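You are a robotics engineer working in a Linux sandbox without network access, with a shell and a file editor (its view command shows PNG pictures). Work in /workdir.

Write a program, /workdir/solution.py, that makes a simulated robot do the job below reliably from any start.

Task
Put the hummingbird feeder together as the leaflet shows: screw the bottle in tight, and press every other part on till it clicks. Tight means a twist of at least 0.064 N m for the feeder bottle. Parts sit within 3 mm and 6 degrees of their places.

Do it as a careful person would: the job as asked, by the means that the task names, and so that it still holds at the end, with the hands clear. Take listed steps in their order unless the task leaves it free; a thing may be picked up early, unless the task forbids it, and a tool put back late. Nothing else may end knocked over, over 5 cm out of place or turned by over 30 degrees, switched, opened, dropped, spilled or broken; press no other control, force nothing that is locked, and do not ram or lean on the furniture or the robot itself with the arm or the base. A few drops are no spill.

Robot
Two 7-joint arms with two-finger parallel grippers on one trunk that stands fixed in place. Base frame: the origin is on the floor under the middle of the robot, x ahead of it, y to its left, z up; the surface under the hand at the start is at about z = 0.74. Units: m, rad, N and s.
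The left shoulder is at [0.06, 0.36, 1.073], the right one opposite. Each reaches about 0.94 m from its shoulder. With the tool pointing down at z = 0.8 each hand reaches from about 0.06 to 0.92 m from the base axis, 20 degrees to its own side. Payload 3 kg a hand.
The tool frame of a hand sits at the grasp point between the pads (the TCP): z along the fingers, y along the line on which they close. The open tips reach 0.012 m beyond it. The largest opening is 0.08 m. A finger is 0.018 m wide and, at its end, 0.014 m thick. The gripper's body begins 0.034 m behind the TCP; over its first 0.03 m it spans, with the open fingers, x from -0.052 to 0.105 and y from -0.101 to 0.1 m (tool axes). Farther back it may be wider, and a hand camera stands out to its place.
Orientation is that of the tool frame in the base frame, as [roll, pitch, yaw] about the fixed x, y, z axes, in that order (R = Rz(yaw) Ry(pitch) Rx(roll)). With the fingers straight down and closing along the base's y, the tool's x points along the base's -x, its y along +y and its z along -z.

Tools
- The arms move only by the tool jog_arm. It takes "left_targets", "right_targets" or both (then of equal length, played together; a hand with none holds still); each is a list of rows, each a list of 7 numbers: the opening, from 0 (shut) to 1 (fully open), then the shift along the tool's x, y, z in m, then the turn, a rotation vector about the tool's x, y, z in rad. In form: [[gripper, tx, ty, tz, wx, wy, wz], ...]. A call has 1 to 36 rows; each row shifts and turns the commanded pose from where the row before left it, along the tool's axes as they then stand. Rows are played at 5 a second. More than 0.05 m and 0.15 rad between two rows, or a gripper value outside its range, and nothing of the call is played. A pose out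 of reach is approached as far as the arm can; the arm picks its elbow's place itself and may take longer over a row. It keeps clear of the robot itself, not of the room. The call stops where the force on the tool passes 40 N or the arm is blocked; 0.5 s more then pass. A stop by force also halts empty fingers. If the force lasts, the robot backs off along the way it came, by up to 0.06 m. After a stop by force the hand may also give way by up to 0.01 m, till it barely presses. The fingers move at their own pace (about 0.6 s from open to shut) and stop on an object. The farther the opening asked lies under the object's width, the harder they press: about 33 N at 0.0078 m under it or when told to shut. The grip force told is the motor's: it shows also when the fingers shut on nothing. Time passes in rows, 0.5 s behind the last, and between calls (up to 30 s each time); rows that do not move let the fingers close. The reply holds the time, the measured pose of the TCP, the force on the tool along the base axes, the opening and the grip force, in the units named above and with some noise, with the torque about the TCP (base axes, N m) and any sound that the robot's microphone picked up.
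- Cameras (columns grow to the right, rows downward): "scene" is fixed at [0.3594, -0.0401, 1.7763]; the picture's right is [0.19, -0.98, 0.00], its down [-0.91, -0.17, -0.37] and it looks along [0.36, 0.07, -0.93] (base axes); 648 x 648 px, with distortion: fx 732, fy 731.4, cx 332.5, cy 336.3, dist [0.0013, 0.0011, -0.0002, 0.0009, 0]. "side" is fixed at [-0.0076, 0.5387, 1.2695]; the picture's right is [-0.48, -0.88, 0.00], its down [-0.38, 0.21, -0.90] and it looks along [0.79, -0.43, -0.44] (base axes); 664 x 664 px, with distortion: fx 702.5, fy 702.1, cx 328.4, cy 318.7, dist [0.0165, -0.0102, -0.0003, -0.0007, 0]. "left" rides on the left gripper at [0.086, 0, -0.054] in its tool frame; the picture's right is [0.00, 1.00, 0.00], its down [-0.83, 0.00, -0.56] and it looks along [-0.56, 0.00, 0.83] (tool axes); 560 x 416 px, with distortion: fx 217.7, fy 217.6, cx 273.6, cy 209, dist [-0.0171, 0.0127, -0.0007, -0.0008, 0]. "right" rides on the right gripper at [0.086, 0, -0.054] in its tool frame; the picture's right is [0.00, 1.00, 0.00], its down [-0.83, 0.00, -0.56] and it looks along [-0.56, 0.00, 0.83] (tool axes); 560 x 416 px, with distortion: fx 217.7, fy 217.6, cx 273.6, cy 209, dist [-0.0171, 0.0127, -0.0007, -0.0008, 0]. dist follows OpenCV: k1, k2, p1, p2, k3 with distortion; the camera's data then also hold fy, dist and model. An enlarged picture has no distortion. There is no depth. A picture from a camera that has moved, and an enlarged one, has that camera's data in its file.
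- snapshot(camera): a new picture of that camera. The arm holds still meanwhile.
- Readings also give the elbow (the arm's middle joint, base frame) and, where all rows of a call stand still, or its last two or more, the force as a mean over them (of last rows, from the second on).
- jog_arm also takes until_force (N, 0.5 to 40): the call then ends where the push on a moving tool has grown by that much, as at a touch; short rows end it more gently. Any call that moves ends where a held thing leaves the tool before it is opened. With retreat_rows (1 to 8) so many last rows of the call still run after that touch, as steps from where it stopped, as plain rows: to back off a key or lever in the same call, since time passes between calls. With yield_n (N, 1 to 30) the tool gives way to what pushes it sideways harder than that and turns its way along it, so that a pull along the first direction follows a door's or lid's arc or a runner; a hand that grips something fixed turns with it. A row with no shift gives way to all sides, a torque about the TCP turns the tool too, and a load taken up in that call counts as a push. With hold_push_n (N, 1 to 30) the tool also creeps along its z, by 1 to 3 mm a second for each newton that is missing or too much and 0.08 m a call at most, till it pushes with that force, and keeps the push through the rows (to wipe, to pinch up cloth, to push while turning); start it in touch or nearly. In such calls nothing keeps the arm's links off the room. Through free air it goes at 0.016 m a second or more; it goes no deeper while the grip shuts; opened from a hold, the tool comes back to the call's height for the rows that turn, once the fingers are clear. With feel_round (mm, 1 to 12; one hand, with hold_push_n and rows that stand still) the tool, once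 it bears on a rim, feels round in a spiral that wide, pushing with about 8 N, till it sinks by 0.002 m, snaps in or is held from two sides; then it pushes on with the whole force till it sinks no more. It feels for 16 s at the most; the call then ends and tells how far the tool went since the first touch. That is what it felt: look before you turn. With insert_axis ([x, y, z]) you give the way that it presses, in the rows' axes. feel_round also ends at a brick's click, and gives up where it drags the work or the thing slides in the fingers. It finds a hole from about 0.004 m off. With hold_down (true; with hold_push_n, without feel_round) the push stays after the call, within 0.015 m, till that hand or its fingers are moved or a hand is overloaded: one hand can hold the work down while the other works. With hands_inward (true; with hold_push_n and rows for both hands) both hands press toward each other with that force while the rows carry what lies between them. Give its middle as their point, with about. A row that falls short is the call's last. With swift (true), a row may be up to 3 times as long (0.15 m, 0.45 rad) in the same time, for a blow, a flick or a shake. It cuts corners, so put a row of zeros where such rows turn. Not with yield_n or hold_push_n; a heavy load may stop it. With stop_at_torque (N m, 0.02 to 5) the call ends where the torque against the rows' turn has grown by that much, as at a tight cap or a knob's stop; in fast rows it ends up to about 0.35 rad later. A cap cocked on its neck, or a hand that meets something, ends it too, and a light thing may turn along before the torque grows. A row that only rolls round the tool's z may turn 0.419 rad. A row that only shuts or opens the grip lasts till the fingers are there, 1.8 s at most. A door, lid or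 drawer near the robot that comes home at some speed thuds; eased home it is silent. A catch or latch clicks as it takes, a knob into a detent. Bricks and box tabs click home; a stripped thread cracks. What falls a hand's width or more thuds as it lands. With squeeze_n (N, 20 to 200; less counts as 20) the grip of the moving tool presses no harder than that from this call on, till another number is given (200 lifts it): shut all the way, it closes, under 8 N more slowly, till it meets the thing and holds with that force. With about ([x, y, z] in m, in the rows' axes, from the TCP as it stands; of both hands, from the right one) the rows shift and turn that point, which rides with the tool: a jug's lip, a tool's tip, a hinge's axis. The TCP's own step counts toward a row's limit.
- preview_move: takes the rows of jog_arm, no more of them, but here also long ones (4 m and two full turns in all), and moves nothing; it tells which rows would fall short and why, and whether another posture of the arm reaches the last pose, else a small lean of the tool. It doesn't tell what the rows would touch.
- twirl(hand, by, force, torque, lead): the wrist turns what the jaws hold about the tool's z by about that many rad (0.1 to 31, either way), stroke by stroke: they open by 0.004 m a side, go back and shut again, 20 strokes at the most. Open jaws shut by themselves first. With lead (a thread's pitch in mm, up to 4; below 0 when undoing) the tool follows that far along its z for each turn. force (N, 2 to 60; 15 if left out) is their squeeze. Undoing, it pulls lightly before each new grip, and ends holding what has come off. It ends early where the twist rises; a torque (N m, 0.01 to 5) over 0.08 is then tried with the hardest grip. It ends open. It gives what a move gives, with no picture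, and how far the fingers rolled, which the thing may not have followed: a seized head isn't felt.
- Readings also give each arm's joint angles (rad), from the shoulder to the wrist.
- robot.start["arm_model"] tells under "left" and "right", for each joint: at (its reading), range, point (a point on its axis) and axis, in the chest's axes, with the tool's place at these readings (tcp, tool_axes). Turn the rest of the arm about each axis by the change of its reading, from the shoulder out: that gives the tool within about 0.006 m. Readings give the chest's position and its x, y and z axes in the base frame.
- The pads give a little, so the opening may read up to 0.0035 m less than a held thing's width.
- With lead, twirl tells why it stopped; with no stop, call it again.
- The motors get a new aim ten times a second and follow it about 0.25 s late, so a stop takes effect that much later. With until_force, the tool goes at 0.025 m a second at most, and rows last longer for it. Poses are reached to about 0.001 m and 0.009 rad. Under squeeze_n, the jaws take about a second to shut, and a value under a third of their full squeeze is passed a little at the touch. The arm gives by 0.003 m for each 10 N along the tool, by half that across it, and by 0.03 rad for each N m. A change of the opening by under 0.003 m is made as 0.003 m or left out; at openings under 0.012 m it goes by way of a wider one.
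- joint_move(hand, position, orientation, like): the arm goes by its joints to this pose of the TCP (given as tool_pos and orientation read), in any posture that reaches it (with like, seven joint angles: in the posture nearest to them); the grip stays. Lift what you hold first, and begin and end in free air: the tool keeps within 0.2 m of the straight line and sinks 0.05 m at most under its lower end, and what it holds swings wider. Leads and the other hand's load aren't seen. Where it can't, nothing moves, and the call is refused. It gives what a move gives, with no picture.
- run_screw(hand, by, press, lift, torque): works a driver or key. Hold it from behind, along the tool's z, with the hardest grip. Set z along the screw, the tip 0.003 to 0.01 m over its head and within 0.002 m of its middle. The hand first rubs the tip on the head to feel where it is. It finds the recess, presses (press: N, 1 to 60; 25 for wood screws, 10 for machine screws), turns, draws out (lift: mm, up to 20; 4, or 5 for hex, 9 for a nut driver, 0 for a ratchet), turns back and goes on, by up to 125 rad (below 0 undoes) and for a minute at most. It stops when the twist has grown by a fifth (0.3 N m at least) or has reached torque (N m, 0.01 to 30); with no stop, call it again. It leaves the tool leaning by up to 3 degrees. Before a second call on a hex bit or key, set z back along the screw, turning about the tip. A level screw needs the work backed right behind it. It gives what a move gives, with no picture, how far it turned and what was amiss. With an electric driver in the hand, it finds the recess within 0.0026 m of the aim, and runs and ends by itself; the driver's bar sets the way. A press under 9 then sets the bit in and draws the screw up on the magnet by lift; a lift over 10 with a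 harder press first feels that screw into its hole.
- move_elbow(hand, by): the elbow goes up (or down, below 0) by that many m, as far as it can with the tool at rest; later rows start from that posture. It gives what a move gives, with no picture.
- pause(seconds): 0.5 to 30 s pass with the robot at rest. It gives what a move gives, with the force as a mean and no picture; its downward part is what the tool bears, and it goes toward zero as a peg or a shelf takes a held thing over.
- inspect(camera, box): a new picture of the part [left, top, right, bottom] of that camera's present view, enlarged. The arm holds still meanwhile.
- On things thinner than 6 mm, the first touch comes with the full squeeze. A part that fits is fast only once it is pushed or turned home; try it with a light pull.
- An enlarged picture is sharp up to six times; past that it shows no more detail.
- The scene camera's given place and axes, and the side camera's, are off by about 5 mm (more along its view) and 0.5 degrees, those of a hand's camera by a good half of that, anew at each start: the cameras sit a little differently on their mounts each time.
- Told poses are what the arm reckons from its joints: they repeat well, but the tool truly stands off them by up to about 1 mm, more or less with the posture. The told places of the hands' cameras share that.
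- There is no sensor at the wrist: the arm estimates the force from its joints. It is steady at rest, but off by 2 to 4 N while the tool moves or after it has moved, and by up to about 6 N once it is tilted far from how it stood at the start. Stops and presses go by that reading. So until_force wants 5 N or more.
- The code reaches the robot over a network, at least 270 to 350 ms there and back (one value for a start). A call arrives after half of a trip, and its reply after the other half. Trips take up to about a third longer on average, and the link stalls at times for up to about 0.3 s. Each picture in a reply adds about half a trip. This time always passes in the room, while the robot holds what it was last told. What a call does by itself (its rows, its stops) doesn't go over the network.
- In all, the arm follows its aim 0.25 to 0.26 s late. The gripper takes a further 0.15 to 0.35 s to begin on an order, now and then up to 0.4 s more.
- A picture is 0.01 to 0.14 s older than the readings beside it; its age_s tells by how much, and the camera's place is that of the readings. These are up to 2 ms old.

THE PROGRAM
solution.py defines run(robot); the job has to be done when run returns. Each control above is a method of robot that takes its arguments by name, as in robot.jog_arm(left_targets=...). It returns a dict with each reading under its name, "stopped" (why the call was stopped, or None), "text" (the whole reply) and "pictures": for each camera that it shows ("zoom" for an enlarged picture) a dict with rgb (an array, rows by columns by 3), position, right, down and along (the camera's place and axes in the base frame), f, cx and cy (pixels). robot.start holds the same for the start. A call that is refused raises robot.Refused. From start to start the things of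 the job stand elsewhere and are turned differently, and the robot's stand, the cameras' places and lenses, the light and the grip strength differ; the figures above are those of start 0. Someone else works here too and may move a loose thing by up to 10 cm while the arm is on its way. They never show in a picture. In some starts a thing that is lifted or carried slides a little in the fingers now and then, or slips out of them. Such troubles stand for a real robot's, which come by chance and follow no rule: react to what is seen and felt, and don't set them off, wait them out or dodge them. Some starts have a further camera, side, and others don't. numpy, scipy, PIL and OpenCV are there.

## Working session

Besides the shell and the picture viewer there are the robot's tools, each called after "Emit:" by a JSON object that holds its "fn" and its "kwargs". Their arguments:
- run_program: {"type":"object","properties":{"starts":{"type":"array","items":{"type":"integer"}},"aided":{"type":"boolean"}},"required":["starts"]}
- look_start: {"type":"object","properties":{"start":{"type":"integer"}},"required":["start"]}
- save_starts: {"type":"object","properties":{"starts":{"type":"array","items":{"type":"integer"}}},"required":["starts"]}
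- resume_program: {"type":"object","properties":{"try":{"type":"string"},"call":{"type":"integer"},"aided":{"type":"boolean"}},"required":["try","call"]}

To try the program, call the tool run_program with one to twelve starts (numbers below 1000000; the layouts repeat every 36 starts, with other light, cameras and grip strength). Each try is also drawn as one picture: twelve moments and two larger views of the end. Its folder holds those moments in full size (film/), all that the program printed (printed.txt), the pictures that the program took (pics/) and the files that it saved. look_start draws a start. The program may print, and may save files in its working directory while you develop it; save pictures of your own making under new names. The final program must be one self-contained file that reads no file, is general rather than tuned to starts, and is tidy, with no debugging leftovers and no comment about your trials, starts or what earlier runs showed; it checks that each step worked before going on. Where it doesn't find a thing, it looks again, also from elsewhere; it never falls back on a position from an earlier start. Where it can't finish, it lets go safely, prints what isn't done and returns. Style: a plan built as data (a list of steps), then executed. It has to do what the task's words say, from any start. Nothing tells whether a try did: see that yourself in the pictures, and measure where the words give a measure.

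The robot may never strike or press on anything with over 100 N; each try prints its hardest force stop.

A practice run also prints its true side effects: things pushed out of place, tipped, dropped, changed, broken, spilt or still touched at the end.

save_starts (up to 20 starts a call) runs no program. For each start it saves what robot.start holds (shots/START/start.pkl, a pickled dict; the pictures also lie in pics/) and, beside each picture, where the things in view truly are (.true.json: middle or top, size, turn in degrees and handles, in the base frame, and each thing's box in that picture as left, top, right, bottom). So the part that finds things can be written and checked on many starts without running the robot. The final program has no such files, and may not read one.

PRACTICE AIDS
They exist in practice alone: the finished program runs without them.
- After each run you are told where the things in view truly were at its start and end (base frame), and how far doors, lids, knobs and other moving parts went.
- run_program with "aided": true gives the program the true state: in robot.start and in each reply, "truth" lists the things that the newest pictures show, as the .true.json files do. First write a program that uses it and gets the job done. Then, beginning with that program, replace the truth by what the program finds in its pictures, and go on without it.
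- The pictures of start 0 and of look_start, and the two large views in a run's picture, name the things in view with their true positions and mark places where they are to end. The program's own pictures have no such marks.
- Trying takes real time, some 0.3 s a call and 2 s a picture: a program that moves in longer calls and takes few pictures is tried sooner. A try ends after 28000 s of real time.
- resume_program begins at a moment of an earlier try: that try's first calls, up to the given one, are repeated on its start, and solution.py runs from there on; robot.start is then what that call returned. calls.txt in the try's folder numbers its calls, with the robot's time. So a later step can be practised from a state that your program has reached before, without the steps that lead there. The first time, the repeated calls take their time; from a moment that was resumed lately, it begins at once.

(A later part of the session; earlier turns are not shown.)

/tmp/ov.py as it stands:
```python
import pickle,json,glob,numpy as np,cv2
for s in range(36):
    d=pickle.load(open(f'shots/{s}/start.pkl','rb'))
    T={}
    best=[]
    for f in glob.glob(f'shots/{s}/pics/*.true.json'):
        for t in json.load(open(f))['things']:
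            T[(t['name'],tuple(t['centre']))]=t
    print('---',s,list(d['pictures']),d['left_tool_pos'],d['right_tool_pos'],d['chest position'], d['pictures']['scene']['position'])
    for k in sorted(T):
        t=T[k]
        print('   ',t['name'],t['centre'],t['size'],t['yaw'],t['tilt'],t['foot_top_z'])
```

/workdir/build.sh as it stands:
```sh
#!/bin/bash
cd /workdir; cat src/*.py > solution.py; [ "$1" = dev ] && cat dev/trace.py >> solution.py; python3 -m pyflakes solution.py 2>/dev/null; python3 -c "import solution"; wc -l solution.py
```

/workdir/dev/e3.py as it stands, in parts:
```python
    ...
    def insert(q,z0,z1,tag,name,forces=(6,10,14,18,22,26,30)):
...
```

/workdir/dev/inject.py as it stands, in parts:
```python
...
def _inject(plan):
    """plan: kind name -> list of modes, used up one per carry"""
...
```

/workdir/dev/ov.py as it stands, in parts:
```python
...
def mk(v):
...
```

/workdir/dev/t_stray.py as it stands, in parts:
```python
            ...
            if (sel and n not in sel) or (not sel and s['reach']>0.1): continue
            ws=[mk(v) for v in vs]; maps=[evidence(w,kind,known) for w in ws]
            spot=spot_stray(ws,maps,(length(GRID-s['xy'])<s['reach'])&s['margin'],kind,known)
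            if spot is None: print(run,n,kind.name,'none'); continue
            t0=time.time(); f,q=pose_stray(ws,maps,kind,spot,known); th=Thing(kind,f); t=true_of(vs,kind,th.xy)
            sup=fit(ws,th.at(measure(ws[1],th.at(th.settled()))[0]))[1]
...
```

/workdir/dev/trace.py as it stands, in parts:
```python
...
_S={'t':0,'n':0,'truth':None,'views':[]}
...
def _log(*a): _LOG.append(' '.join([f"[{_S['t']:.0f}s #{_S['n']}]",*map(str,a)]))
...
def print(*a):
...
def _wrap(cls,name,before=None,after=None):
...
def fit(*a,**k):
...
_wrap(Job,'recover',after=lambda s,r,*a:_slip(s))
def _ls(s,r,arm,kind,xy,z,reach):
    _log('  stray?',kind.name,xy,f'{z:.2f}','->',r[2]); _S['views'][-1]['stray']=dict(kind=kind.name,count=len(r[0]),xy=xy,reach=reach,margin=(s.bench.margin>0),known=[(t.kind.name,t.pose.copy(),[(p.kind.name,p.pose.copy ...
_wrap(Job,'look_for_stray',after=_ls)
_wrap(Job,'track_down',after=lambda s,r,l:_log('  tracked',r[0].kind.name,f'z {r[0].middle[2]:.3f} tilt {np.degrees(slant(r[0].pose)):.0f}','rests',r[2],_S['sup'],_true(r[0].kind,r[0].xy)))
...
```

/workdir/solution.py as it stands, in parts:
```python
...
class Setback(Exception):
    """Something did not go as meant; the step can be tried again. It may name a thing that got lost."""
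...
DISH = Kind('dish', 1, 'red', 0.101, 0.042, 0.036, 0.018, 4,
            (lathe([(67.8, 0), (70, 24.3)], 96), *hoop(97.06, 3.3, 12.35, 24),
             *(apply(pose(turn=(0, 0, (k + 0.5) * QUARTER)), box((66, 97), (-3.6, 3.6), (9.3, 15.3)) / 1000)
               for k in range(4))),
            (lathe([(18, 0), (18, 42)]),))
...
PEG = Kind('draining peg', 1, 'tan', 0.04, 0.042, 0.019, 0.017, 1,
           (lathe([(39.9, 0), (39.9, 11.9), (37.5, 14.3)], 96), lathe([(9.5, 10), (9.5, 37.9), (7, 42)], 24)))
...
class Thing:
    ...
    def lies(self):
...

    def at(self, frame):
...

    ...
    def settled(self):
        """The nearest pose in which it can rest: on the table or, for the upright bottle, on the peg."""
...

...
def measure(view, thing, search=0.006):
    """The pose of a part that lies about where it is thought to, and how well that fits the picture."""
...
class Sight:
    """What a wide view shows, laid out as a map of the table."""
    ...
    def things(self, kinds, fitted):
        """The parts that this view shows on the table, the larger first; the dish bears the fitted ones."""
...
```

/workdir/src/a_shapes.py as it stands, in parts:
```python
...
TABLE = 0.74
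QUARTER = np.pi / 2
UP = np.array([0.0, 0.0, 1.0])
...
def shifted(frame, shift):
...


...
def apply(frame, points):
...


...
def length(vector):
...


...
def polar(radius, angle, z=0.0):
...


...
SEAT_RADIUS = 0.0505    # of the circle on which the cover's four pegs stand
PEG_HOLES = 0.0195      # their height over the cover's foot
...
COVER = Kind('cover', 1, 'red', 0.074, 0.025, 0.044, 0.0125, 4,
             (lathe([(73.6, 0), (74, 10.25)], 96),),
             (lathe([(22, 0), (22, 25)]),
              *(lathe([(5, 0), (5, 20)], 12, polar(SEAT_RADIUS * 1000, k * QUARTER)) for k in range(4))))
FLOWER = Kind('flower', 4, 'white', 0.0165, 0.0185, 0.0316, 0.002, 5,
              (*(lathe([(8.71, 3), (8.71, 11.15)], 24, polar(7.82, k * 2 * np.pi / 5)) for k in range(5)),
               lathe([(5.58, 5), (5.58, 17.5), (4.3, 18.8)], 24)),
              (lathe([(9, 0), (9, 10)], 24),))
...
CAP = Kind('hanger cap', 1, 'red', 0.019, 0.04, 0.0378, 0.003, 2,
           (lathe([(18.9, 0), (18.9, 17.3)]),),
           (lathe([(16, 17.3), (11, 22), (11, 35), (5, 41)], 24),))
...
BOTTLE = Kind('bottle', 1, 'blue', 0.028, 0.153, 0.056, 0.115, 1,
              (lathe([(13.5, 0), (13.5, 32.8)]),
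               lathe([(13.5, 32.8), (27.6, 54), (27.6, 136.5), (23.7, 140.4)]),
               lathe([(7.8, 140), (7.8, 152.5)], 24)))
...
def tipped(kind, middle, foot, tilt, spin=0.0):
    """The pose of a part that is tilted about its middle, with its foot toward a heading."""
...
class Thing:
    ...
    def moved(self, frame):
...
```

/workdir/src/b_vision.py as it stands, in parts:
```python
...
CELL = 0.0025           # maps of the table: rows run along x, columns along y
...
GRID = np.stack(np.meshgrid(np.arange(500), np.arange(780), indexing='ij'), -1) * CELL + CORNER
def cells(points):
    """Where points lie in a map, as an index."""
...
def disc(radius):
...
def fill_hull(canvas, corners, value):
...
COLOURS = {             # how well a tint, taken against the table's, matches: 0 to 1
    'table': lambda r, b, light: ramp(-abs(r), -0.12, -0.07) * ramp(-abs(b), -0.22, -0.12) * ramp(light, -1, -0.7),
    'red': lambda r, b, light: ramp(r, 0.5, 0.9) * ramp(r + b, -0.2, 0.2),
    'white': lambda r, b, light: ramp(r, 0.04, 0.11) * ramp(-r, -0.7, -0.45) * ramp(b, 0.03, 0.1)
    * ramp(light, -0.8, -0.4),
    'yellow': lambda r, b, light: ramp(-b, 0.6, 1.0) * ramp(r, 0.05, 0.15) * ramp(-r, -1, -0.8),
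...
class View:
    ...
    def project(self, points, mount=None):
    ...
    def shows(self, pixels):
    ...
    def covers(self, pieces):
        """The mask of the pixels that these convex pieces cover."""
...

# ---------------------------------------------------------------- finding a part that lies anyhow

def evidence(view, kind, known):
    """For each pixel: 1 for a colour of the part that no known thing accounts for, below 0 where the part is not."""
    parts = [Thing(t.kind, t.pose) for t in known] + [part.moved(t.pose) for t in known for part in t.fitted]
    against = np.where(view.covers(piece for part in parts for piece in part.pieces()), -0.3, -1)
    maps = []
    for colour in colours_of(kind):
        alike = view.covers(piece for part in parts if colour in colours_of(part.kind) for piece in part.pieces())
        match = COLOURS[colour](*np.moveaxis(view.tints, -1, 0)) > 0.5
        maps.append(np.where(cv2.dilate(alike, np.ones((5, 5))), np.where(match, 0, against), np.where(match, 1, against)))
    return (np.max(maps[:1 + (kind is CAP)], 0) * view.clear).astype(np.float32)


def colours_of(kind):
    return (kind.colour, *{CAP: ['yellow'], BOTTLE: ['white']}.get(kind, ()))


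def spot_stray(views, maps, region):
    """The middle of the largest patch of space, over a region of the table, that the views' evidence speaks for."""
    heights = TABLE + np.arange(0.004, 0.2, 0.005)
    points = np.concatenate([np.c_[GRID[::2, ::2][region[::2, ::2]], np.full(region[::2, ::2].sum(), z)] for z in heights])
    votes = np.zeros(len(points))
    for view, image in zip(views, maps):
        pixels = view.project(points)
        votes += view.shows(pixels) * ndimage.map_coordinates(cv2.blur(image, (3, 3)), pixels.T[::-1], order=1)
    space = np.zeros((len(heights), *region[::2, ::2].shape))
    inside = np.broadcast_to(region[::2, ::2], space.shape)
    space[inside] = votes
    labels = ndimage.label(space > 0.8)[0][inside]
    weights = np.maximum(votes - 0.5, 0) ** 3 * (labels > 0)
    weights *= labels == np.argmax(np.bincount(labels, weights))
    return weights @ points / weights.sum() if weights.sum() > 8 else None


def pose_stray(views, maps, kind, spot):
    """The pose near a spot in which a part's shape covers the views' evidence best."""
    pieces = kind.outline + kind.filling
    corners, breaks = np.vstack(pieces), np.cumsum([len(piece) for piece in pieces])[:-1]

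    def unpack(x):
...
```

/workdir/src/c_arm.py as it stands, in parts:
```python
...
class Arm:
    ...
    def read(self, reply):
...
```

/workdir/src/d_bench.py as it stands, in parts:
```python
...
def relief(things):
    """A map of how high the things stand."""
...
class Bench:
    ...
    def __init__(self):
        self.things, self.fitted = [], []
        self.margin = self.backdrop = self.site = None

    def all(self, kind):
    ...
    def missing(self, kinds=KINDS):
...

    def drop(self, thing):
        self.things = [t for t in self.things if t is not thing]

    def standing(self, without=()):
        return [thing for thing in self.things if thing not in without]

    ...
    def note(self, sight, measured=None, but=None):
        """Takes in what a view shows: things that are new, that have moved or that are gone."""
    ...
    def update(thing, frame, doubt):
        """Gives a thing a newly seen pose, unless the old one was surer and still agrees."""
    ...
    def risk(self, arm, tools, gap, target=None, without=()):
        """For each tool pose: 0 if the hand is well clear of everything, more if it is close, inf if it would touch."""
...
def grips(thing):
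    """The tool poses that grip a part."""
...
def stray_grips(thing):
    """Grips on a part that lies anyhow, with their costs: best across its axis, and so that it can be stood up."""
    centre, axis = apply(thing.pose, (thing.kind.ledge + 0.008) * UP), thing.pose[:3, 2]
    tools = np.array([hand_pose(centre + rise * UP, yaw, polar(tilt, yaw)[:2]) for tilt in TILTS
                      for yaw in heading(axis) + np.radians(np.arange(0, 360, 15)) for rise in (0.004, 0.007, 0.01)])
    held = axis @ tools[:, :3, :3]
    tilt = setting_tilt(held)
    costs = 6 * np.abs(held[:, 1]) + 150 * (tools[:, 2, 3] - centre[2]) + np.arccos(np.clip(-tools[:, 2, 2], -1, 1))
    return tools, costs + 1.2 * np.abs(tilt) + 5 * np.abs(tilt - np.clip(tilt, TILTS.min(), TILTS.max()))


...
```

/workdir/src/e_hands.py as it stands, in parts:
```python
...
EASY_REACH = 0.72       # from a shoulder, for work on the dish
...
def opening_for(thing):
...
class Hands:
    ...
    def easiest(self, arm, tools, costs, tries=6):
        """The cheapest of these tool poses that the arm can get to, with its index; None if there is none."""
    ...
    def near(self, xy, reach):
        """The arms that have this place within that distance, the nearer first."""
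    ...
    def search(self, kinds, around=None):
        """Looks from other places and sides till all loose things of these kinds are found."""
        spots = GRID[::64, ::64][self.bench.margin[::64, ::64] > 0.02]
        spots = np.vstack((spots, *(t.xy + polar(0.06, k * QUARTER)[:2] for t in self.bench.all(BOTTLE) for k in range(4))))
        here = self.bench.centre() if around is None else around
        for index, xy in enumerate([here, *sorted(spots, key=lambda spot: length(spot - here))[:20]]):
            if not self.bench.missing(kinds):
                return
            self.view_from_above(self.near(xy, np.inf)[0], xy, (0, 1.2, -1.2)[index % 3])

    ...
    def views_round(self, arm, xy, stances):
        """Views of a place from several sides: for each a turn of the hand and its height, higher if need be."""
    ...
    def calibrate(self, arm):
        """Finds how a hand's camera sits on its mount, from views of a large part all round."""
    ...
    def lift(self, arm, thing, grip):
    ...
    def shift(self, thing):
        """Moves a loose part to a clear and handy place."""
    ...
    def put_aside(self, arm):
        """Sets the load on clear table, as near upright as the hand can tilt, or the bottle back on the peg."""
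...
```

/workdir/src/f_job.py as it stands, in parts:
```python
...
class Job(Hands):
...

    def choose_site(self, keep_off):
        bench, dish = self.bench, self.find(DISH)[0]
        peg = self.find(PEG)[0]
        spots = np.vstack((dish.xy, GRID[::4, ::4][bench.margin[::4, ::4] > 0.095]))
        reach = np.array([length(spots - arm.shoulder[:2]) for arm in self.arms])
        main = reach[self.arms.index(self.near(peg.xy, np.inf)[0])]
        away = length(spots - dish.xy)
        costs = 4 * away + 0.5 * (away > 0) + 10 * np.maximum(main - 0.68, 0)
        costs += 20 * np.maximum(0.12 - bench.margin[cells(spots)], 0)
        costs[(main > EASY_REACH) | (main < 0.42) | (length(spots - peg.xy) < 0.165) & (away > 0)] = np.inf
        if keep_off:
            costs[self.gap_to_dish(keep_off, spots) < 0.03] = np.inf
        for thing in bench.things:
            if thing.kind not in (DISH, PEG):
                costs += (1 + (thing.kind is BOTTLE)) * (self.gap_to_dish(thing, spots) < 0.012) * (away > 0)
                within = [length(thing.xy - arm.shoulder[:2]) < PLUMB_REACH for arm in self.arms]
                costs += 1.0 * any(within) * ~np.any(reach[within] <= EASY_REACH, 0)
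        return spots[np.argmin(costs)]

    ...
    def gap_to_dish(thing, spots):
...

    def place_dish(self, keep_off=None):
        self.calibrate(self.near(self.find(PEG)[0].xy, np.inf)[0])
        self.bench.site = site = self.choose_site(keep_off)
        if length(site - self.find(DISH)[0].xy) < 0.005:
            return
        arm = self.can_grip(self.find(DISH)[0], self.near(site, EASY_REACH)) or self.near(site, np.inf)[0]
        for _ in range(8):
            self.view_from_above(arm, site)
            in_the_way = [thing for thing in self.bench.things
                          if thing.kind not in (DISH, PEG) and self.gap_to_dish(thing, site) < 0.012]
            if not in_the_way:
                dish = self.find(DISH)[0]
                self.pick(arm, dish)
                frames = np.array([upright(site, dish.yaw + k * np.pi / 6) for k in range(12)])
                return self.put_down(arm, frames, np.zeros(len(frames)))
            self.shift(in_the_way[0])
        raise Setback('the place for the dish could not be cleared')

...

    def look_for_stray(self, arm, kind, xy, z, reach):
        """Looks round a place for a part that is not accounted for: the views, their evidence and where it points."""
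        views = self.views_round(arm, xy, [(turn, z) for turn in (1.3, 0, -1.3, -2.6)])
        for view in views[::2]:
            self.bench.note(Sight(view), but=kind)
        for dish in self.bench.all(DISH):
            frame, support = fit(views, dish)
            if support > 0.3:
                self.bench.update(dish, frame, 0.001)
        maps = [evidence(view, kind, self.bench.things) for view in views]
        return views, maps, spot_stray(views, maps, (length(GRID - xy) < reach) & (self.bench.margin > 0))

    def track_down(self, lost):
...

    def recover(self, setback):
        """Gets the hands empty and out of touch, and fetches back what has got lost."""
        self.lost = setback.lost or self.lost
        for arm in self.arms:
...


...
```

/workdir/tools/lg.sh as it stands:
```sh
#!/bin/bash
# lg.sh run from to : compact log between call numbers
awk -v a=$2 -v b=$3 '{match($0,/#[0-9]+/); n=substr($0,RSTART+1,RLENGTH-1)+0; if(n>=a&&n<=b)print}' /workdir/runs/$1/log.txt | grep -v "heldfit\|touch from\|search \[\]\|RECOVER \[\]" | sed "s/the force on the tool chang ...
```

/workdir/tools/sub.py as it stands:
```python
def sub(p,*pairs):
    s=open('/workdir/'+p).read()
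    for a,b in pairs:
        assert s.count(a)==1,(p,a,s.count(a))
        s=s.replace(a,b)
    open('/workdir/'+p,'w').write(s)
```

```bash
cd /workdir; cat dev/lib.py; python3 - <<'E'
import re
s=open('src/b_vision.py').read()
i=s.index('# ---------------------------------------------------------------- finding a part that lies anyhow')
open('src/b_vision.py','w').write(s[:i].rstrip('\n')+'\n')
new='''

# ---------------------------------------------------------------- finding a part that lies anyhow

def colours_of(kind):
    return (kind.colour, *{CAP: ['yellow'], BOTTLE: ['white']}.get(kind, ()))


def evidence(view, kind, known):
    """For each pixel: 1 for a colour of the part that no known thing accounts for, below 0 where the part is not."""
    parts = [Thing(t.kind, t.pose) for t in known] + [part.moved(t.pose) for t in known for part in t.fitted]
    against = np.where(view.covers(piece for part in parts for piece in part.pieces()), -0.3, -1)
    maps = []
    for colour in colours_of(kind)[:1 + (kind is CAP)]:
        alike = view.covers(piece for part in parts if colour in colours_of(part.kind) for piece in part.pieces())
        match = COLOURS[colour](*np.moveaxis(view.tints, -1, 0)) > 0.5
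        maps.append(np.where(match, 1 - cv2.dilate(alike, np.ones((5, 5))), against))
    return (np.max(maps, 0) * view.clear).astype(np.float32)


def near_dots(view):
    """For each pixel: 1 on a dark dot, such as the hole in a peg of the cover, and less farther from one."""
    ring = np.zeros((11, 11), np.uint8)
    light = view.tints[..., 2]
    dots = (cv2.erode(light, cv2.circle(ring, (5, 5), 5, 1)) - light > 0.4) & view.clear
    return 1 / (1 + cv2.distanceTransform(np.uint8(~dots), cv2.DIST_L2, 3) / 8)


class Traces:
    """What some views of a place show of a part that is not accounted for."""

    def __init__(self, views, kind, known):
        self.views, self.kind = views, kind
        self.maps = [evidence(view, kind, known) for view in views]
        self.dots = [near_dots(view) for view in views]
        self.ground = np.maximum(relief(known), TABLE)

    def spot(self, region):
        """The middle of the largest patch of space, close over a region of the table, that the evidence speaks for."""
        heights = TABLE + np.arange(0.004, 0.2, 0.005)
        ceiling = cv2.dilate(self.ground, disc(0.02)) + min(2 * self.kind.radius + 0.005, 0.06)
        inside = region[::2, ::2] & (heights[:, None, None] < ceiling[::2, ::2])
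        level, row, column = np.nonzero(inside)
        points = np.c_[GRID[2 * row, 2 * column], heights[level]]
        votes = np.zeros(inside.shape)
        for view, image in zip(self.views, self.maps):
            pixels = view.project(points)
            votes[inside] += view.shows(pixels) * ndimage.map_coordinates(cv2.blur(image, (3, 3)), pixels.T[::-1], order=1)
        labels = ndimage.label(votes > 0.8)[0][inside]
        weights = np.maximum(votes[inside] - 0.5, 0) ** 3 * (labels > 0)
        weights *= labels == np.argmax(np.bincount(labels, weights, 1))
        return weights @ points / weights.sum() if weights.sum() > 8 else None

    def support(self, frame):
        """How well the evidence bears out the part in this pose: up to 1."""
        kind, shares = self.kind, []
        pieces = kind.outline + kind.filling
        points, breaks = apply(frame, np.vstack(pieces)), np.cumsum([len(piece) for piece in pieces])[:-1]
        pegs = apply(frame, [polar(SEAT_RADIUS, k * QUARTER, PEG_HOLES) for k in range(4)])
        for view, image, dots in zip(self.views, self.maps, self.dots):
            pixels = view.project(points)
            low, high = (np.clip(end, 0, view.size - 1).astype(int) for end in (pixels.min(0), pixels.max(0) + 1))
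            patch = image[low[1]:high[1] + 1, low[0]:high[0] + 1]
            drawn = np.zeros(patch.shape, np.uint8)
            for index, piece in list(enumerate(np.split(pixels - low, breaks)))[::-1]:
                fill_hull(drawn, piece, 1 + (index < len(kind.outline)))
            gain = patch[drawn == 2].sum() + np.maximum(patch[drawn == 1], -0.15).sum()
            scale = view.focal[0] / length(points.mean(0) - view.origin)
            shares.append(gain / scale ** 2 / (np.pi * kind.radius * max(kind.radius, 0.6 * kind.height)))
            if kind is COVER:
                shares[-1] = shares[-1] / 2 + ndimage.map_coordinates(dots, view.project(pegs).T[::-1], order=1).mean()
        return np.mean(shares)

    def pose(self, xy):
        """The pose, resting on the ground about here, that the evidence bears out best, and its support."""
        kind = self.kind
        hull = np.vstack([piece * (k, k, 1) for piece in kind.outline for k in (0.3, 0.5, 0.75)]
                         + [*kind.outline, *kind.filling])
        ground = cv2.erode(self.ground, disc(CELL))

        def unpack(x):
            frame = tipped(kind, (*(xy + x[:2]), 0), *x[3:])
            points = apply(frame, hull)
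            return shifted(frame, (np.maximum(ground[cells(points)] - x[2], TABLE) - points[:, 2]).max() * UP)

        play = 0.012 + 0.07 * (kind in (COVER, BOTTLE))
        bounds = [(-play, play), (-play, play), (0, 0.016), (-4, 4), (0, 0.6 if kind is COVER else np.pi),
                  (0, 1.3 * kind.period * (kind in (COVER, FLOWER)))]
        found = differential_evolution(lambda x: -self.support(unpack(x)), bounds, popsize=16, maxiter=90, tol=0.003,
                                       polish=False, seed=0)
        return unpack(found.x), -found.fun
'''
open('src/d_stray.py','w').write(new)
E
ls src
```

```text
import glob,sys,types
def load(upto='z'):
    m=types.ModuleType('sol'); sys.modules['sol']=m
    for f in sorted(glob.glob('/workdir/src/*.py')):
        if f.split('/')[-1][0]<=upto: exec(compile(open(f).read(),f,'exec'),m.__dict__)
    return m
a_shapes.py
b_vision.py
c_arm.py
d_bench.py
d_stray.py
e_hands.py
f_job.py
```

```bash
cd /workdir; python3 - <<'E'
import sys; sys.path.insert(0,'tools')
from sub import sub
sub('dev/t_stray.py',
("ws=[mk(v) for v in vs]; maps=[evidence(w,kind,known) for w in ws]\n            spot=spot_stray(ws,maps,(length(GRID-s['xy'])<s['reach'])&s['margin'],kind,known)",
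 "ws=[mk(v) for v in vs]; tr=Traces(ws,kind,known); maps=[m*0.7+0.3*d*(kind is COVER) for m,d in zip(tr.maps,tr.dots)]\n            spot=tr.spot((length(GRID-s['xy'])<s['reach'])&s['margin'])"),
("f,q=pose_stray(ws,maps,kind,spot,known)","f,q=tr.pose(spot[:2])"))
E
python3 dev/t_stray.py 026_start2/ 026_start23 2>&1 | tail -30
```

```text
Traceback (most recent call last):
  File "/workdir/dev/t_stray.py", line 29, in <module>
    for n,s,vs,kind,known in cases(run):
                             ~~~~~^^^^^
  File "/workdir/dev/t_stray.py", line 5, in cases
    V=views(run); ns=list(V)
  File "/workdir/dev/ov.py", line 8, in views
    V=pickle.load(open(glob.glob(f'/workdir/runs/{run}*/views.pkl')[0],'rb')); return {v['n']:v for v in V}
                       ~~~~~~~~~~~~~~~~~~~~~~~~~~~~~~~~~~~~~~~~~~~~^^^
IndexError: list index out of range
```

```bash
cd /workdir; sed -i "s|glob.glob(f'/workdir/runs/{run}\*/views.pkl')\[0\]|sorted(glob.glob(f'/workdir/runs/{run}*/views.pkl'),key=len)[0]|" dev/ov.py; python3 dev/t_stray.py 026_start2 026_start23 2>&1 | tail -30
```

```text
026_start2 725 cover none
026_start2 765 cover none
026_start2 881 cover none
026_start2 924 cover none
026_start2 964 cover none
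026_start2 1007 cover none
026_start2 1127 cover none
026_start2 1170 cover none
026_start2 1210 cover none
026_start2 1253 cover none
026_start2 1369 cover none
026_start2 1412 cover none
026_start2 1451 cover none
026_start2 1493 cover none
026_start23 129 cover 7s q 0.98 rest 0.30 tilt 17 true 17 [ 0.8 -0.1 -0.9]
026_start23 170 cover 8s q 0.98 rest 0.29 tilt 17 true 17 [ 1.   0.1 -0.4]
026_start23 217 cover 7s q 0.98 rest 0.29 tilt 17 true 17 [ 0.8  0.1 -0.6]
026_start23 262 cover 7s q 0.97 rest 0.29 tilt 17 true 17 [ 0.5  0.1 -0.7]
026_start23 384 cover 8s q 0.66 rest 0.33 tilt 17 true 17 [-0.6 -0.3 -0.7]
026_start23 428 cover 9s q 1.02 rest 0.29 tilt 17 true 17 [ 0.1 -0.3 -0.3]
026_start23 473 cover 7s q 1.02 rest 0.29 tilt 17 true 17 [ 0.1  0.  -0.6]
026_start23 516 cover 7s q 1.02 rest 0.29 tilt 17 true 17 [ 0.9 -0.2 -0.3]
026_start23 632 cover 8s q 0.56 rest 0.31 tilt 17 true 17 [-0.9 -0.3 -0.8]
026_start23 676 cover 7s q 1.02 rest 0.29 tilt 17 true 17 [ 0.5  0.3 -0.2]
026_start23 721 cover 8s q 1.02 rest 0.30 tilt 17 true 17 [ 0.2 -0.2 -0.5]
026_start23 770 cover 7s q 1.01 rest 0.30 tilt 17 true 17 [ 1.   0.1 -0.7]
026_start23 892 cover 7s q 0.66 rest 0.32 tilt 15 true 17 [ 0.3 -0.7 -3.1]
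026_start23 936 cover 6s q 1.00 rest 0.29 tilt 17 true 17 [ 0.7  0.7 -0.4]
026_start23 977 cover 7s q 1.02 rest 0.30 tilt 17 true 17 [ 0.8  0.8 -0.4]
026_start23 1024 cover 9s q 1.02 rest 0.30 tilt 17 true 17 [ 0.9  0.3 -0.6]
```

```bash
cd /workdir; python3 dev/t_stray.py 026_start2:125,166 2>&1 | tail; python3 dev/t_stray.py 026_start2 2>&1 | head -14
```

```text
026_start2 125 cover 8s q 0.62 rest 0.28 tilt 16 true 20 [-1.6 -0.   2.6]
026_start2 125 cover 7s q 0.62 rest 0.28 tilt 16 true 20 [-1.6 -0.   2.6]
026_start2 168 cover 7s q 0.58 rest 0.28 tilt 16 true 21 [-1.2 -0.4  3.9]
026_start2 199 cover 8s q 0.58 rest 0.28 tilt 16 true 21 [-1.7  0.7  3.8]
026_start2 230 cover 9s q 0.57 rest 0.28 tilt 15 true 21 [-1.5 -1.   3.3]
026_start2 349 cover 6s q 0.52 rest 0.24 tilt 13 true 21 [ 0.6 -0.9  0.7]
026_start2 380 cover 6s q 0.58 rest 0.28 tilt 15 true 21 [-0.6 -0.   3.7]
026_start2 411 cover 6s q 0.58 rest 0.29 tilt 16 true 21 [-1.3 -0.1  2.9]
026_start2 442 cover 7s q 0.58 rest 0.28 tilt 16 true 21 [-2.5 -0.9  3.4]
026_start2 493 cover none
026_start2 609 cover none
026_start2 652 cover none
026_start2 693 cover none
026_start2 725 cover none
026_start2 765 cover none
```

```bash
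cd /workdir; python3 dev/t_stray.py 026_start2:125 026_start23:384 2>&1 | tail
```

```text
026_start2 125 cover 7s q 0.62 rest 0.28 tilt 16 true 20 [-1.6 -0.   2.6]
026_start23 384 cover 8s q 0.66 rest 0.33 tilt 17 true 17 [-0.6 -0.3 -0.7]
```

View /tmp/ov.png

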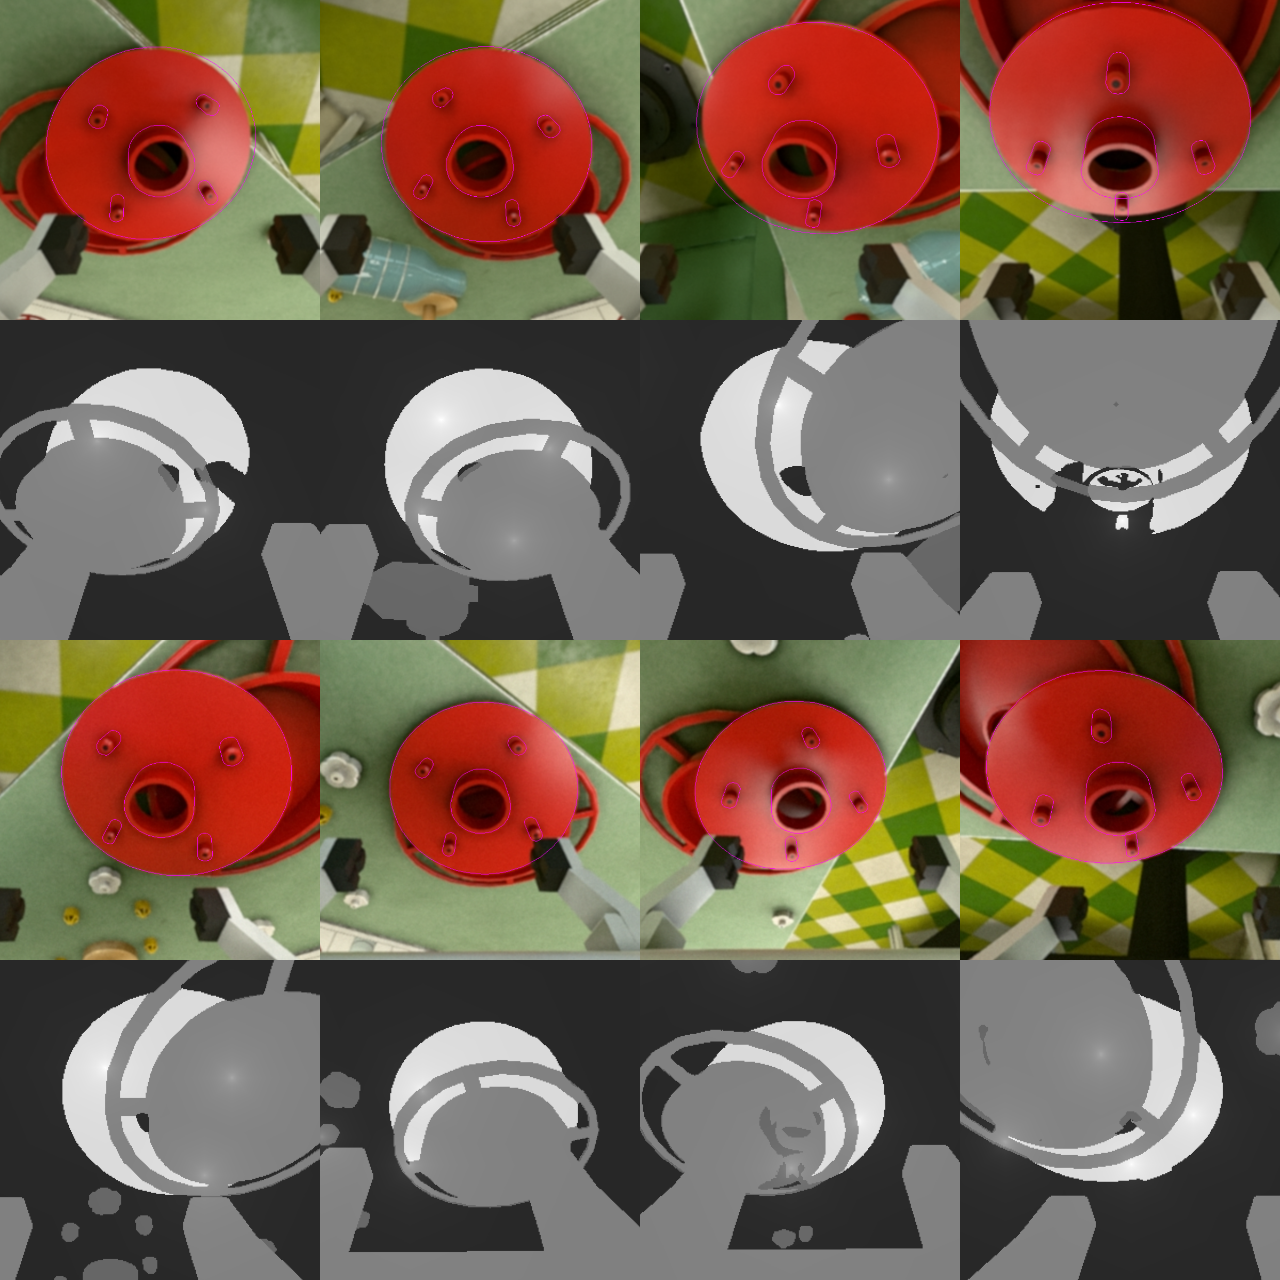

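```bash
cd /workdir; python3 - <<'E'
import sys; sys.path.insert(0,'tools')
from sub import sub
sub('src/d_stray.py',
("""    ring = np.zeros((11, 11), np.uint8)
    light = view.tints[..., 2]
    dots = (cv2.erode(light, cv2.circle(ring, (5, 5), 5, 1)) - light > 0.4) & view.clear
""","""    light = view.tints[..., 2]
    around = [cv2.erode(light, cv2.circle(np.zeros((11, 11), np.uint8), (5, 5), radius, 1)) for radius in (3, 4, 5)]
    dots = (np.max(around, 0) - light > 0.3) & view.clear
"""))
sub('src/f_job.py',
('''"""Looks round a place for a part that is not accounted for: the views, their evidence and where it points."""''',
 '''"""Looks round a place for a part that is not accounted for. Returns its traces and where they point."""'''),
("""        maps = [evidence(view, kind, self.bench.things) for view in views]
        return views, maps, spot_stray(views, maps, (length(GRID - xy) < reach) & (self.bench.margin > 0))
""","""        traces = Traces(views, kind, self.bench.things)
        return traces, traces.spot((length(GRID - xy) < reach) & (self.bench.margin > 0))
"""))
E
python3 dev/t_stray.py 026_start2:125,168,349 026_start23:129,384,632,892 2>&1 | tail; tools/lg.sh 025_start26 1 60 150 | grep -n -i -E "setback|slip|RECOVER" | head; tools/lg.sh 025_start18 1 60 150 | grep -n -i -E "setback|slip|RECOVER" | head
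```

```text
026_start2 125 cover 7s q 0.79 rest 0.28 tilt 16 true 20 [-1.5  0.4  2.6]
026_start2 168 cover 7s q 0.67 rest 0.28 tilt 15 true 21 [-1.4 -0.3  3.6]
026_start2 349 cover 7s q 0.71 rest 0.24 tilt 12 true 21 [-0.3 -0.9 -0.2]
026_start23 129 cover 7s q 1.08 rest 0.30 tilt 17 true 17 [ 0.8 -0.1 -0.6]
026_start23 384 cover 8s q 0.79 rest 0.32 tilt 17 true 17 [-0.3 -0.1 -1. ]
026_start23 632 cover 7s q 0.84 rest 0.32 tilt 17 true 17 [-0.5 -0.  -1.1]
026_start23 892 cover 7s q 0.84 rest 0.32 tilt 17 true 17 [-0.4 -0.1 -0.6]
20:#44] setback (set the dish where both hands can work): the dish slipped out of the fingers
```

```bash
cd /workdir; python3 - <<'E'
s=open('src/f_job.py').read()
a=s.index('    def look_for_stray(self'); b=s.index('    def recover(self')
new='''    def traces_round(self, arm, kind, xy, z):
        """Looks round a place for a part that is not accounted for."""
        views = self.views_round(arm, xy, [(turn, z) for turn in (1.3, 0, -1.3, -2.6)])
        for view in views[::2]:
            self.bench.note(Sight(view), but=kind)
        for dish in self.bench.all(DISH):
            frame, support = fit(views, dish)
            if support > 0.3:
                self.bench.update(dish, frame, 0.001)
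        return Traces(views, kind, self.bench.things)

    def clues(self, lost):
        """Where to look for a lost part: where it was, then wherever it seems to show from high up, the nearer first."""
        yield lost.xy
        unsearched = self.bench.margin > 0
        for xy in [lost.xy, *sorted(self.bench.lookouts(), key=lambda place: length(place - lost.xy))]:
            if unsearched[cells(xy)] and self.near(xy, 0.9):
                traces = self.traces_round(self.near(xy, 0.9)[0], lost.kind, xy, 1.0)
                region = unsearched & (length(GRID - xy) < 0.3)
                for _ in range(2):
                    spot = traces.spot(region)
                    if spot is not None:
                        yield spot
                        region &= length(GRID - spot) > 0.05
                unsearched &= length(GRID - xy) > 0.2

    def track_down(self, lost):
        """Finds a lost part, however it lies. Returns it, the arm that saw it and whether it rests as it should."""
        kind = lost.kind
        for xy in self.clues(lost):
            arm = ([arm for arm in self.near(xy, EASY_REACH) if arm.calibrated] or self.near(xy, np.inf))[0]
            self.calibrate(arm)
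            ground = max(relief(self.bench.things)[cells(xy)], TABLE)
            traces = self.traces_round(arm, kind, xy, ground + kind.height + 0.06)
            spot = traces.spot((length(GRID - xy) < 0.08) & (self.bench.margin > 0))
            frame, support = traces.pose(xy if spot is None else spot)
            if support > 0.4:
                thing = Thing(kind, frame, 0.003, 3)
                frame, support = fit(traces.views, thing.at(measure(traces.views[1], thing.at(thing.settled()))[0]))
                return (thing.at(frame), arm, True) if support > 0.7 else (thing, arm, False)
        raise Setback(f'the {kind.name} is nowhere to be seen')

    def make_room(self, stray):
        """Moves what is nearest to a stray part out of the way."""
        nearest = min((thing for thing in self.bench.things if thing.kind is not PEG),
                      key=lambda thing: length(thing.xy - stray.xy) - thing.kind.radius)
        if stray.kind is COVER or length(nearest.xy - stray.xy) > nearest.kind.radius + 0.08:
            raise Setback(f'no way to grip the {stray.kind.name} as it lies')
        self.bench.hazards = [stray]
        if nearest.kind is DISH:
            self.place_dish()
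        else:
            self.shift(nearest)

    def retrieve(self):
        """Finds the lost part and sets it right on the table, turn by turn if it has tipped over."""
        for _ in range(6):
            if self.lost.kind is DISH or not self.bench.missing([self.lost.kind]):
                return self.search([self.lost.kind], self.lost.xy)
            self.lost, arm, rests = self.track_down(self.lost)
            self.bench.hazards = []
            if rests:
                return self.bench.things.append(self.lost)
            tools, costs = stray_grips(self.lost)
            choice = self.easiest(arm, tools, costs + self.bench.risk(arm, tools, opening_for(self.lost)))
            if choice is None:
                self.make_room(self.lost)
            else:
                self.lift(arm, self.lost, tools[choice])
                self.put_aside(arm)
                self.lost = self.bench.things.pop()

'''
open('src/f_job.py','w').write(s[:a]+new+s[b:])
import sys; sys.path.insert(0,'tools')
from sub import sub
sub('src/f_job.py',
("def choose_site(self, keep_off):","def choose_site(self):"),
("""        if keep_off:
            costs[self.gap_to_dish(keep_off, spots) < 0.03] = np.inf
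""","""        for stray in bench.hazards:
            costs[self.gap_to_dish(stray, spots) < 0.03] = np.inf
"""),
("def place_dish(self, keep_off=None):","def place_dish(self):"),
("self.choose_site(keep_off)","self.choose_site()"))
sub('src/d_bench.py',
("""        self.things, self.fitted = [], []
""","""        self.things, self.fitted = [], []
        self.hazards = []       # parts that lie anyhow and wait to be set right
"""),
("return [thing for thing in self.things if thing not in without]","return [thing for thing in self.things + self.hazards if thing not in without]"),
("""    def drop(self, thing):""","""    def lookouts(self):
        return GRID[::64, ::64][self.margin[::64, ::64] > 0.02]

    def drop(self, thing):"""),
('''    centre, axis = apply(thing.pose, (thing.kind.ledge + 0.008) * UP), thing.pose[:3, 2]
''','''    if thing.kind is BOTTLE:
        tools = grips(thing)
        return tools, 5 * length(tools[:, :2, 3] - thing.xy) + 2.5 * np.arccos(np.clip(-tools[:, 2, 2], -1, 1))
    centre, axis = apply(thing.pose, (thing.kind.ledge + 0.008) * UP), thing.pose[:3, 2]
'''))
sub('src/e_hands.py',
("""        spots = GRID[::64, ::64][self.bench.margin[::64, ::64] > 0.02]
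        spots = np.vstack((spots, *(t.xy + polar(0.06, k * QUARTER)[:2] for t in self.bench.all(BOTTLE) for k in range(4))))
""","""        beside = [bottle.xy + polar(0.06, k * QUARTER)[:2] for bottle in self.bench.all(BOTTLE) for k in range(4)]
        spots = [*self.bench.lookouts(), *beside]
"""))
sub('src/d_stray.py',("return weights @ points / weights.sum() if","return weights @ points[:, :2] / weights.sum() if"))
sub('dev/trace.py',
("""def _ls(s,r,arm,kind,xy,z,reach):
    _log('  stray?',kind.name,xy,f'{z:.2f}','->',r[2]); _S['views'][-1]['stray']=dict(kind=kind.name,count=len(r[0]),xy=xy,reach=reach,""",
"""def _ls(s,r,arm,kind,xy,z):
    _log('  stray?',kind.name,xy,f'{z:.2f}'); _S['views'][-1]['stray']=dict(kind=kind.name,count=len(r.views),xy=xy,reach=0.3 if z==1.0 else 0.08,"""),
("_wrap(Job,'look_for_stray',after=_ls)","_wrap(Job,'traces_round',after=_ls)\n_wrap(Traces,'pose',after=lambda s,r,xy:_log(f'   pose support {r[1]:.2f}'))\n_wrap(Job,'make_room',before=lambda s,t:_log('  MAKE ROOM'))"))
sub('dev/t_stray.py',("tr.pose(spot[:2])","tr.pose(spot)"),("if spot is None: print(run,n,kind.name,'none'); continue","if spot is None: print(run,n,kind.name,'no spot'); spot=s['xy']"))
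E
cat > dev/e13.py <<'E'
_inject({'cover':['far','near','seat'],'flower':['near','tip','seat',0,'far'],'bee guard':['near','tip','seat',0,'far']})
_mp=make_plan
def make_plan():
    p=_mp(); return p[:5]+p[7:9]+p[-1:]
E
./build.sh dev; cat dev/inject.py dev/e13.py >> solution.py
```

```text
1934 solution.py
```

Emit:
{"fn": "run_program", "kwargs": {"starts": [2,23,5], "aided": true}}

```text
start 2: the program ran to its end; ended at 1377 s after 647 calls; force stops 0; side effects: none; picture: runs/027_start2/film.png
truly, at the start (base frame, m): nectar dish middle [0.722, 0.081, 0.761], turned -90.0 degrees; feeder cover middle [0.698, 0.307, 0.752], turned 31.0 degrees; feeder flower middle [0.566, 0.051, 0.749], turned -110.0 degrees; bee guard middle [0.682, -0.233, 0.748], turned 5.0 degrees; feeder flower middle [0.823, 0.467, 0.749], turned 176.0 degrees; bee guard middle [0.67, -0.156, 0.748], turned -153.0 degrees; feeder flower middle [0.556, 0.347, 0.749], turned 125.0 degrees; bee guard middle [0.628, -0.291, 0.748], turned -130.0 degrees; feeder flower middle [0.635, 0.566, 0.749], turned -93.0 degrees; bee guard middle [0.822, -0.314, 0.748], turned -73.0 degrees; feeder bottle middle [0.648, -0.08, 0.768], turned 36.0 degrees; hanger cap middle [0.582, -0.238, 0.76], turned -177.0 degrees; draining peg middle [0.772, -0.129, 0.761], turned -90.0 degrees
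truly, at the end (base frame, m): nectar dish middle [0.632, 0.069, 0.761], turned -90.0 degrees; feeder cover middle [0.632, 0.069, 0.77], turned -180.0 degrees; feeder flower middle [0.773, 0.109, 0.749], turned 24.0 degrees; bee guard middle [0.682, -0.233, 0.748], turned 5.0 degrees; feeder flower middle [0.822, 0.467, 0.749], turned 176.0 degrees; bee guard middle [0.67, -0.156, 0.748], turned -153.0 degrees; feeder flower middle [0.709, 0.203, 0.749], turned 6.0 degrees; bee guard middle [0.628, -0.291, 0.748], turned -130.0 degrees; feeder flower middle [0.635, 0.566, 0.749], turned -93.0 degrees; bee guard middle [0.822, -0.314, 0.748], turned -73.0 degrees; feeder bottle middle [0.648, -0.08, 0.768], turned 36.0 degrees; hanger cap middle [0.582, -0.238, 0.76], turned -177.0 degrees
setback (press the cover on): injected drop of the cover (far)
setback (press the cover on): injected drop of the cover (near)
setback (press the cover on): injected drop of the cover (seat)
setback (press the cover on): the cover slipped out of the fingers
setback (press flower 1 on): the flower slipped out of the fingers
setback (press flower 1 on): injected drop of the flower (near)
setback (press flower 1 on): injected drop of the flower (tip)
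setback (press flower 1 on): injected drop of the flower (seat)
setback (press flower 1 on): the flower slipped out of the fingers
setback (press flower 1 on): injected drop of the flower (far)
not done: press flower 1 on; press flower 2 on; press bee guard 1 on; press bee guard 2 on; take the hands awa

start 23: the program ran to its end; ended at 2559 s after 1219 calls; force stops 2, the hardest at 41 N; side effects: feeder flower on the floor; picture: runs/027_start23/film.png
truly, at the start (base frame, m): nectar dish middle [0.62, 0.078, 0.761], turned -173.0 degrees; feeder cover middle [0.855, 0.336, 0.752], turned 85.0 degrees; feeder flower middle [0.64, -0.074, 0.749], turned 140.0 degrees; bee guard middle [0.736, -0.247, 0.748], turned 9.0 degrees; feeder flower middle [0.836, 0.016, 0.749], turned 168.0 degrees; bee guard middle [0.705, -0.073, 0.748], turned 71.0 degrees; feeder flower middle [0.808, 0.456, 0.749], turned -110.0 degrees; bee guard middle [0.779, -0.112, 0.748], turned -110.0 degrees; feeder flower middle [0.542, 0.29, 0.749], turned -13.0 degrees; bee guard middle [0.662, -0.146, 0.748], turned -81.0 degrees; feeder bottle middle [0.567, -0.288, 0.768], turned -97.0 degrees; hanger cap middle [0.808, -0.293, 0.76], turned -105.0 degrees; draining peg middle [0.772, -0.179, 0.761], turned -90.0 degrees
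truly, at the end (base frame, m): nectar dish middle [0.691, -0.37, 0.761], turned -179.0 degrees; feeder cover middle [0.691, -0.37, 0.77], turned 89.0 degrees; feeder flower middle [0.741, -0.372, 0.776], turned -146.0 degrees; bee guard middle [0.741, -0.372, 0.787], turned -2.0 degrees; feeder flower middle [0.836, 0.016, 0.749], turned 168.0 degrees; bee guard middle [0.639, -0.014, 0.748], turned -171.0 degrees; feeder flower middle [0.692, -0.321, 0.776], turned -80.0 degrees; bee guard middle [0.699, 0.105, 0.748], turned -59.0 degrees; feeder flower middle [-0.713, 0.429, 0.01], turned -72.0 degrees; bee guard middle [0.719, -0.333, 0.775], turned -120.0 degrees; feeder bottle middle [0.567, -0.288, 0.768], turned -97.0 degrees; hanger cap middle [0.808, -0.293, 0.76], turned -105.0 degrees; draining peg middle [0.772, -0.179, 0.761], turned -90.0 degrees
setback (press the cover on): injected drop of the cover (far)
setback (press the cover on): injected drop of the cover (near)
setback (press the cover on): injected drop of the cover (seat)
setback (press flower 1 on): injected drop of the flower (near)
setback (press flower 1 on): injected drop of the flower (tip)
setback (press flower 1 on): injected drop of the flower (seat)
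setback (press flower 2 on): injected drop of the flower (far)
setback (press bee guard 1 on): injected drop of the bee guard (near)
setback (press bee guard 1 on): injected drop of the bee guard (tip)
setback (press bee guard 1 on): injected drop of the bee guard (seat)
setback (press bee guard 2 on): injected drop of the bee guard (far)
setback (press bee guard 2 on): the bee guard is not as it was
setback (press bee guard 2 on): the bee guard did not go onto its seat
setback (press bee guard 2 on): the bee guard did not go onto its seat
setback (press bee guard 2 on): the bee guard did not go onto its seat
setback (press bee guard 2 on): the bee guard did not click onto its seat
not done: press bee guard 2 on; take the hands away

start 5: the program ran to its end; ended at 2053 s after 1011 calls; force stops 0; side effects: none; picture: runs/027_start5/film.png
truly, at the start (base frame, m): nectar dish middle [0.605, -0.441, 0.761], turned 154.0 degrees; feeder cover middle [0.839, -0.317, 0.752], turned -146.0 degrees; feeder flower middle [0.662, -0.16, 0.749], turned 45.0 degrees; bee guard middle [0.617, -0.216, 0.748], turned 89.0 degrees; feeder flower middle [0.518, -0.294, 0.749], turned -136.0 degrees; bee guard middle [0.273, -0.586, 0.748], turned -129.0 degrees; feeder flower middle [0.81, -0.08, 0.749], turned 50.0 degrees; bee guard middle [0.337, -0.714, 0.748], turned -70.0 degrees; feeder flower middle [0.747, -0.188, 0.749], turned 85.0 degrees; bee guard middle [0.443, -0.329, 0.748], turned -152.0 degrees; feeder bottle middle [0.277, -0.661, 0.768], turned -106.0 degrees; hanger cap middle [0.527, -0.709, 0.76], turned 149.0 degrees; draining peg middle [0.49, -0.601, 0.761], turned -135.0 degrees
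truly, at the end (base frame, m): nectar dish middle [0.56, -0.401, 0.761], turned 153.0 degrees; feeder cover middle [0.56, -0.401, 0.77], turned -27.0 degrees; feeder flower middle [0.582, -0.356, 0.776], turned -26.0 degrees; bee guard middle [0.67, -0.491, 0.748], turned 17.0 degrees; feeder flower middle [0.656, -0.631, 0.755], turned -176.0 degrees; bee guard middle [0.273, -0.586, 0.748], turned -129.0 degrees; feeder flower middle [0.81, -0.08, 0.749], turned 50.0 degrees; bee guard middle [0.605, -0.423, 0.788], turned -31.0 degrees; feeder flower middle [0.605, -0.423, 0.776], turned -25.0 degrees; bee guard middle [0.547, -0.37, 0.775], turned 127.0 degrees; feeder bottle middle [0.384, -0.574, 0.767], turned -30.0 degrees; hanger cap middle [0.527, -0.709, 0.76], turned 149.0 degrees; draining peg middle [0.49, -0.601, 0.761], turned -135.0 degrees
setback (press the cover on): injected drop of the cover (far)
setback (press the cover on): injected drop of the cover (near)
setback (press the cover on): injected drop of the cover (seat)
setback (press flower 1 on): injected drop of the flower (near)
setback (press flower 1 on): injected drop of the flower (tip)
setback (press flower 1 on): the fingers did not close on the flower
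setback (press flower 1 on): the fingers did not close on the flower
setback (press flower 1 on): the fingers did not close on the flower
setback (press flower 1 on): injected drop of the flower (seat)
setback (press flower 1 on): the fingers did not close on the flower
setback (press flower 1 on): the fingers did not close on the flower
setback (press flower 1 on): the fingers did not close on the flower
setback (press flower 2 on): injected drop of the flower (far)
setback (press bee guard 1 on): injected drop of the bee guard (near)
setback (press bee guard 1 on): injected drop of the bee guard (tip)
setback (press bee guard 1 on): injected drop of the bee guard (seat)
setback (press bee guard 1 on): the bee guard is not as it was
setback (press bee guard 1 on): the right arm stopped in row 5 (right hand): the force on the tool changed by 
setback (press bee guard 1 on): injected drop of the bee guard (far)
not done: press bee guard 1 on; press bee guard 2 on; take the hands away
```

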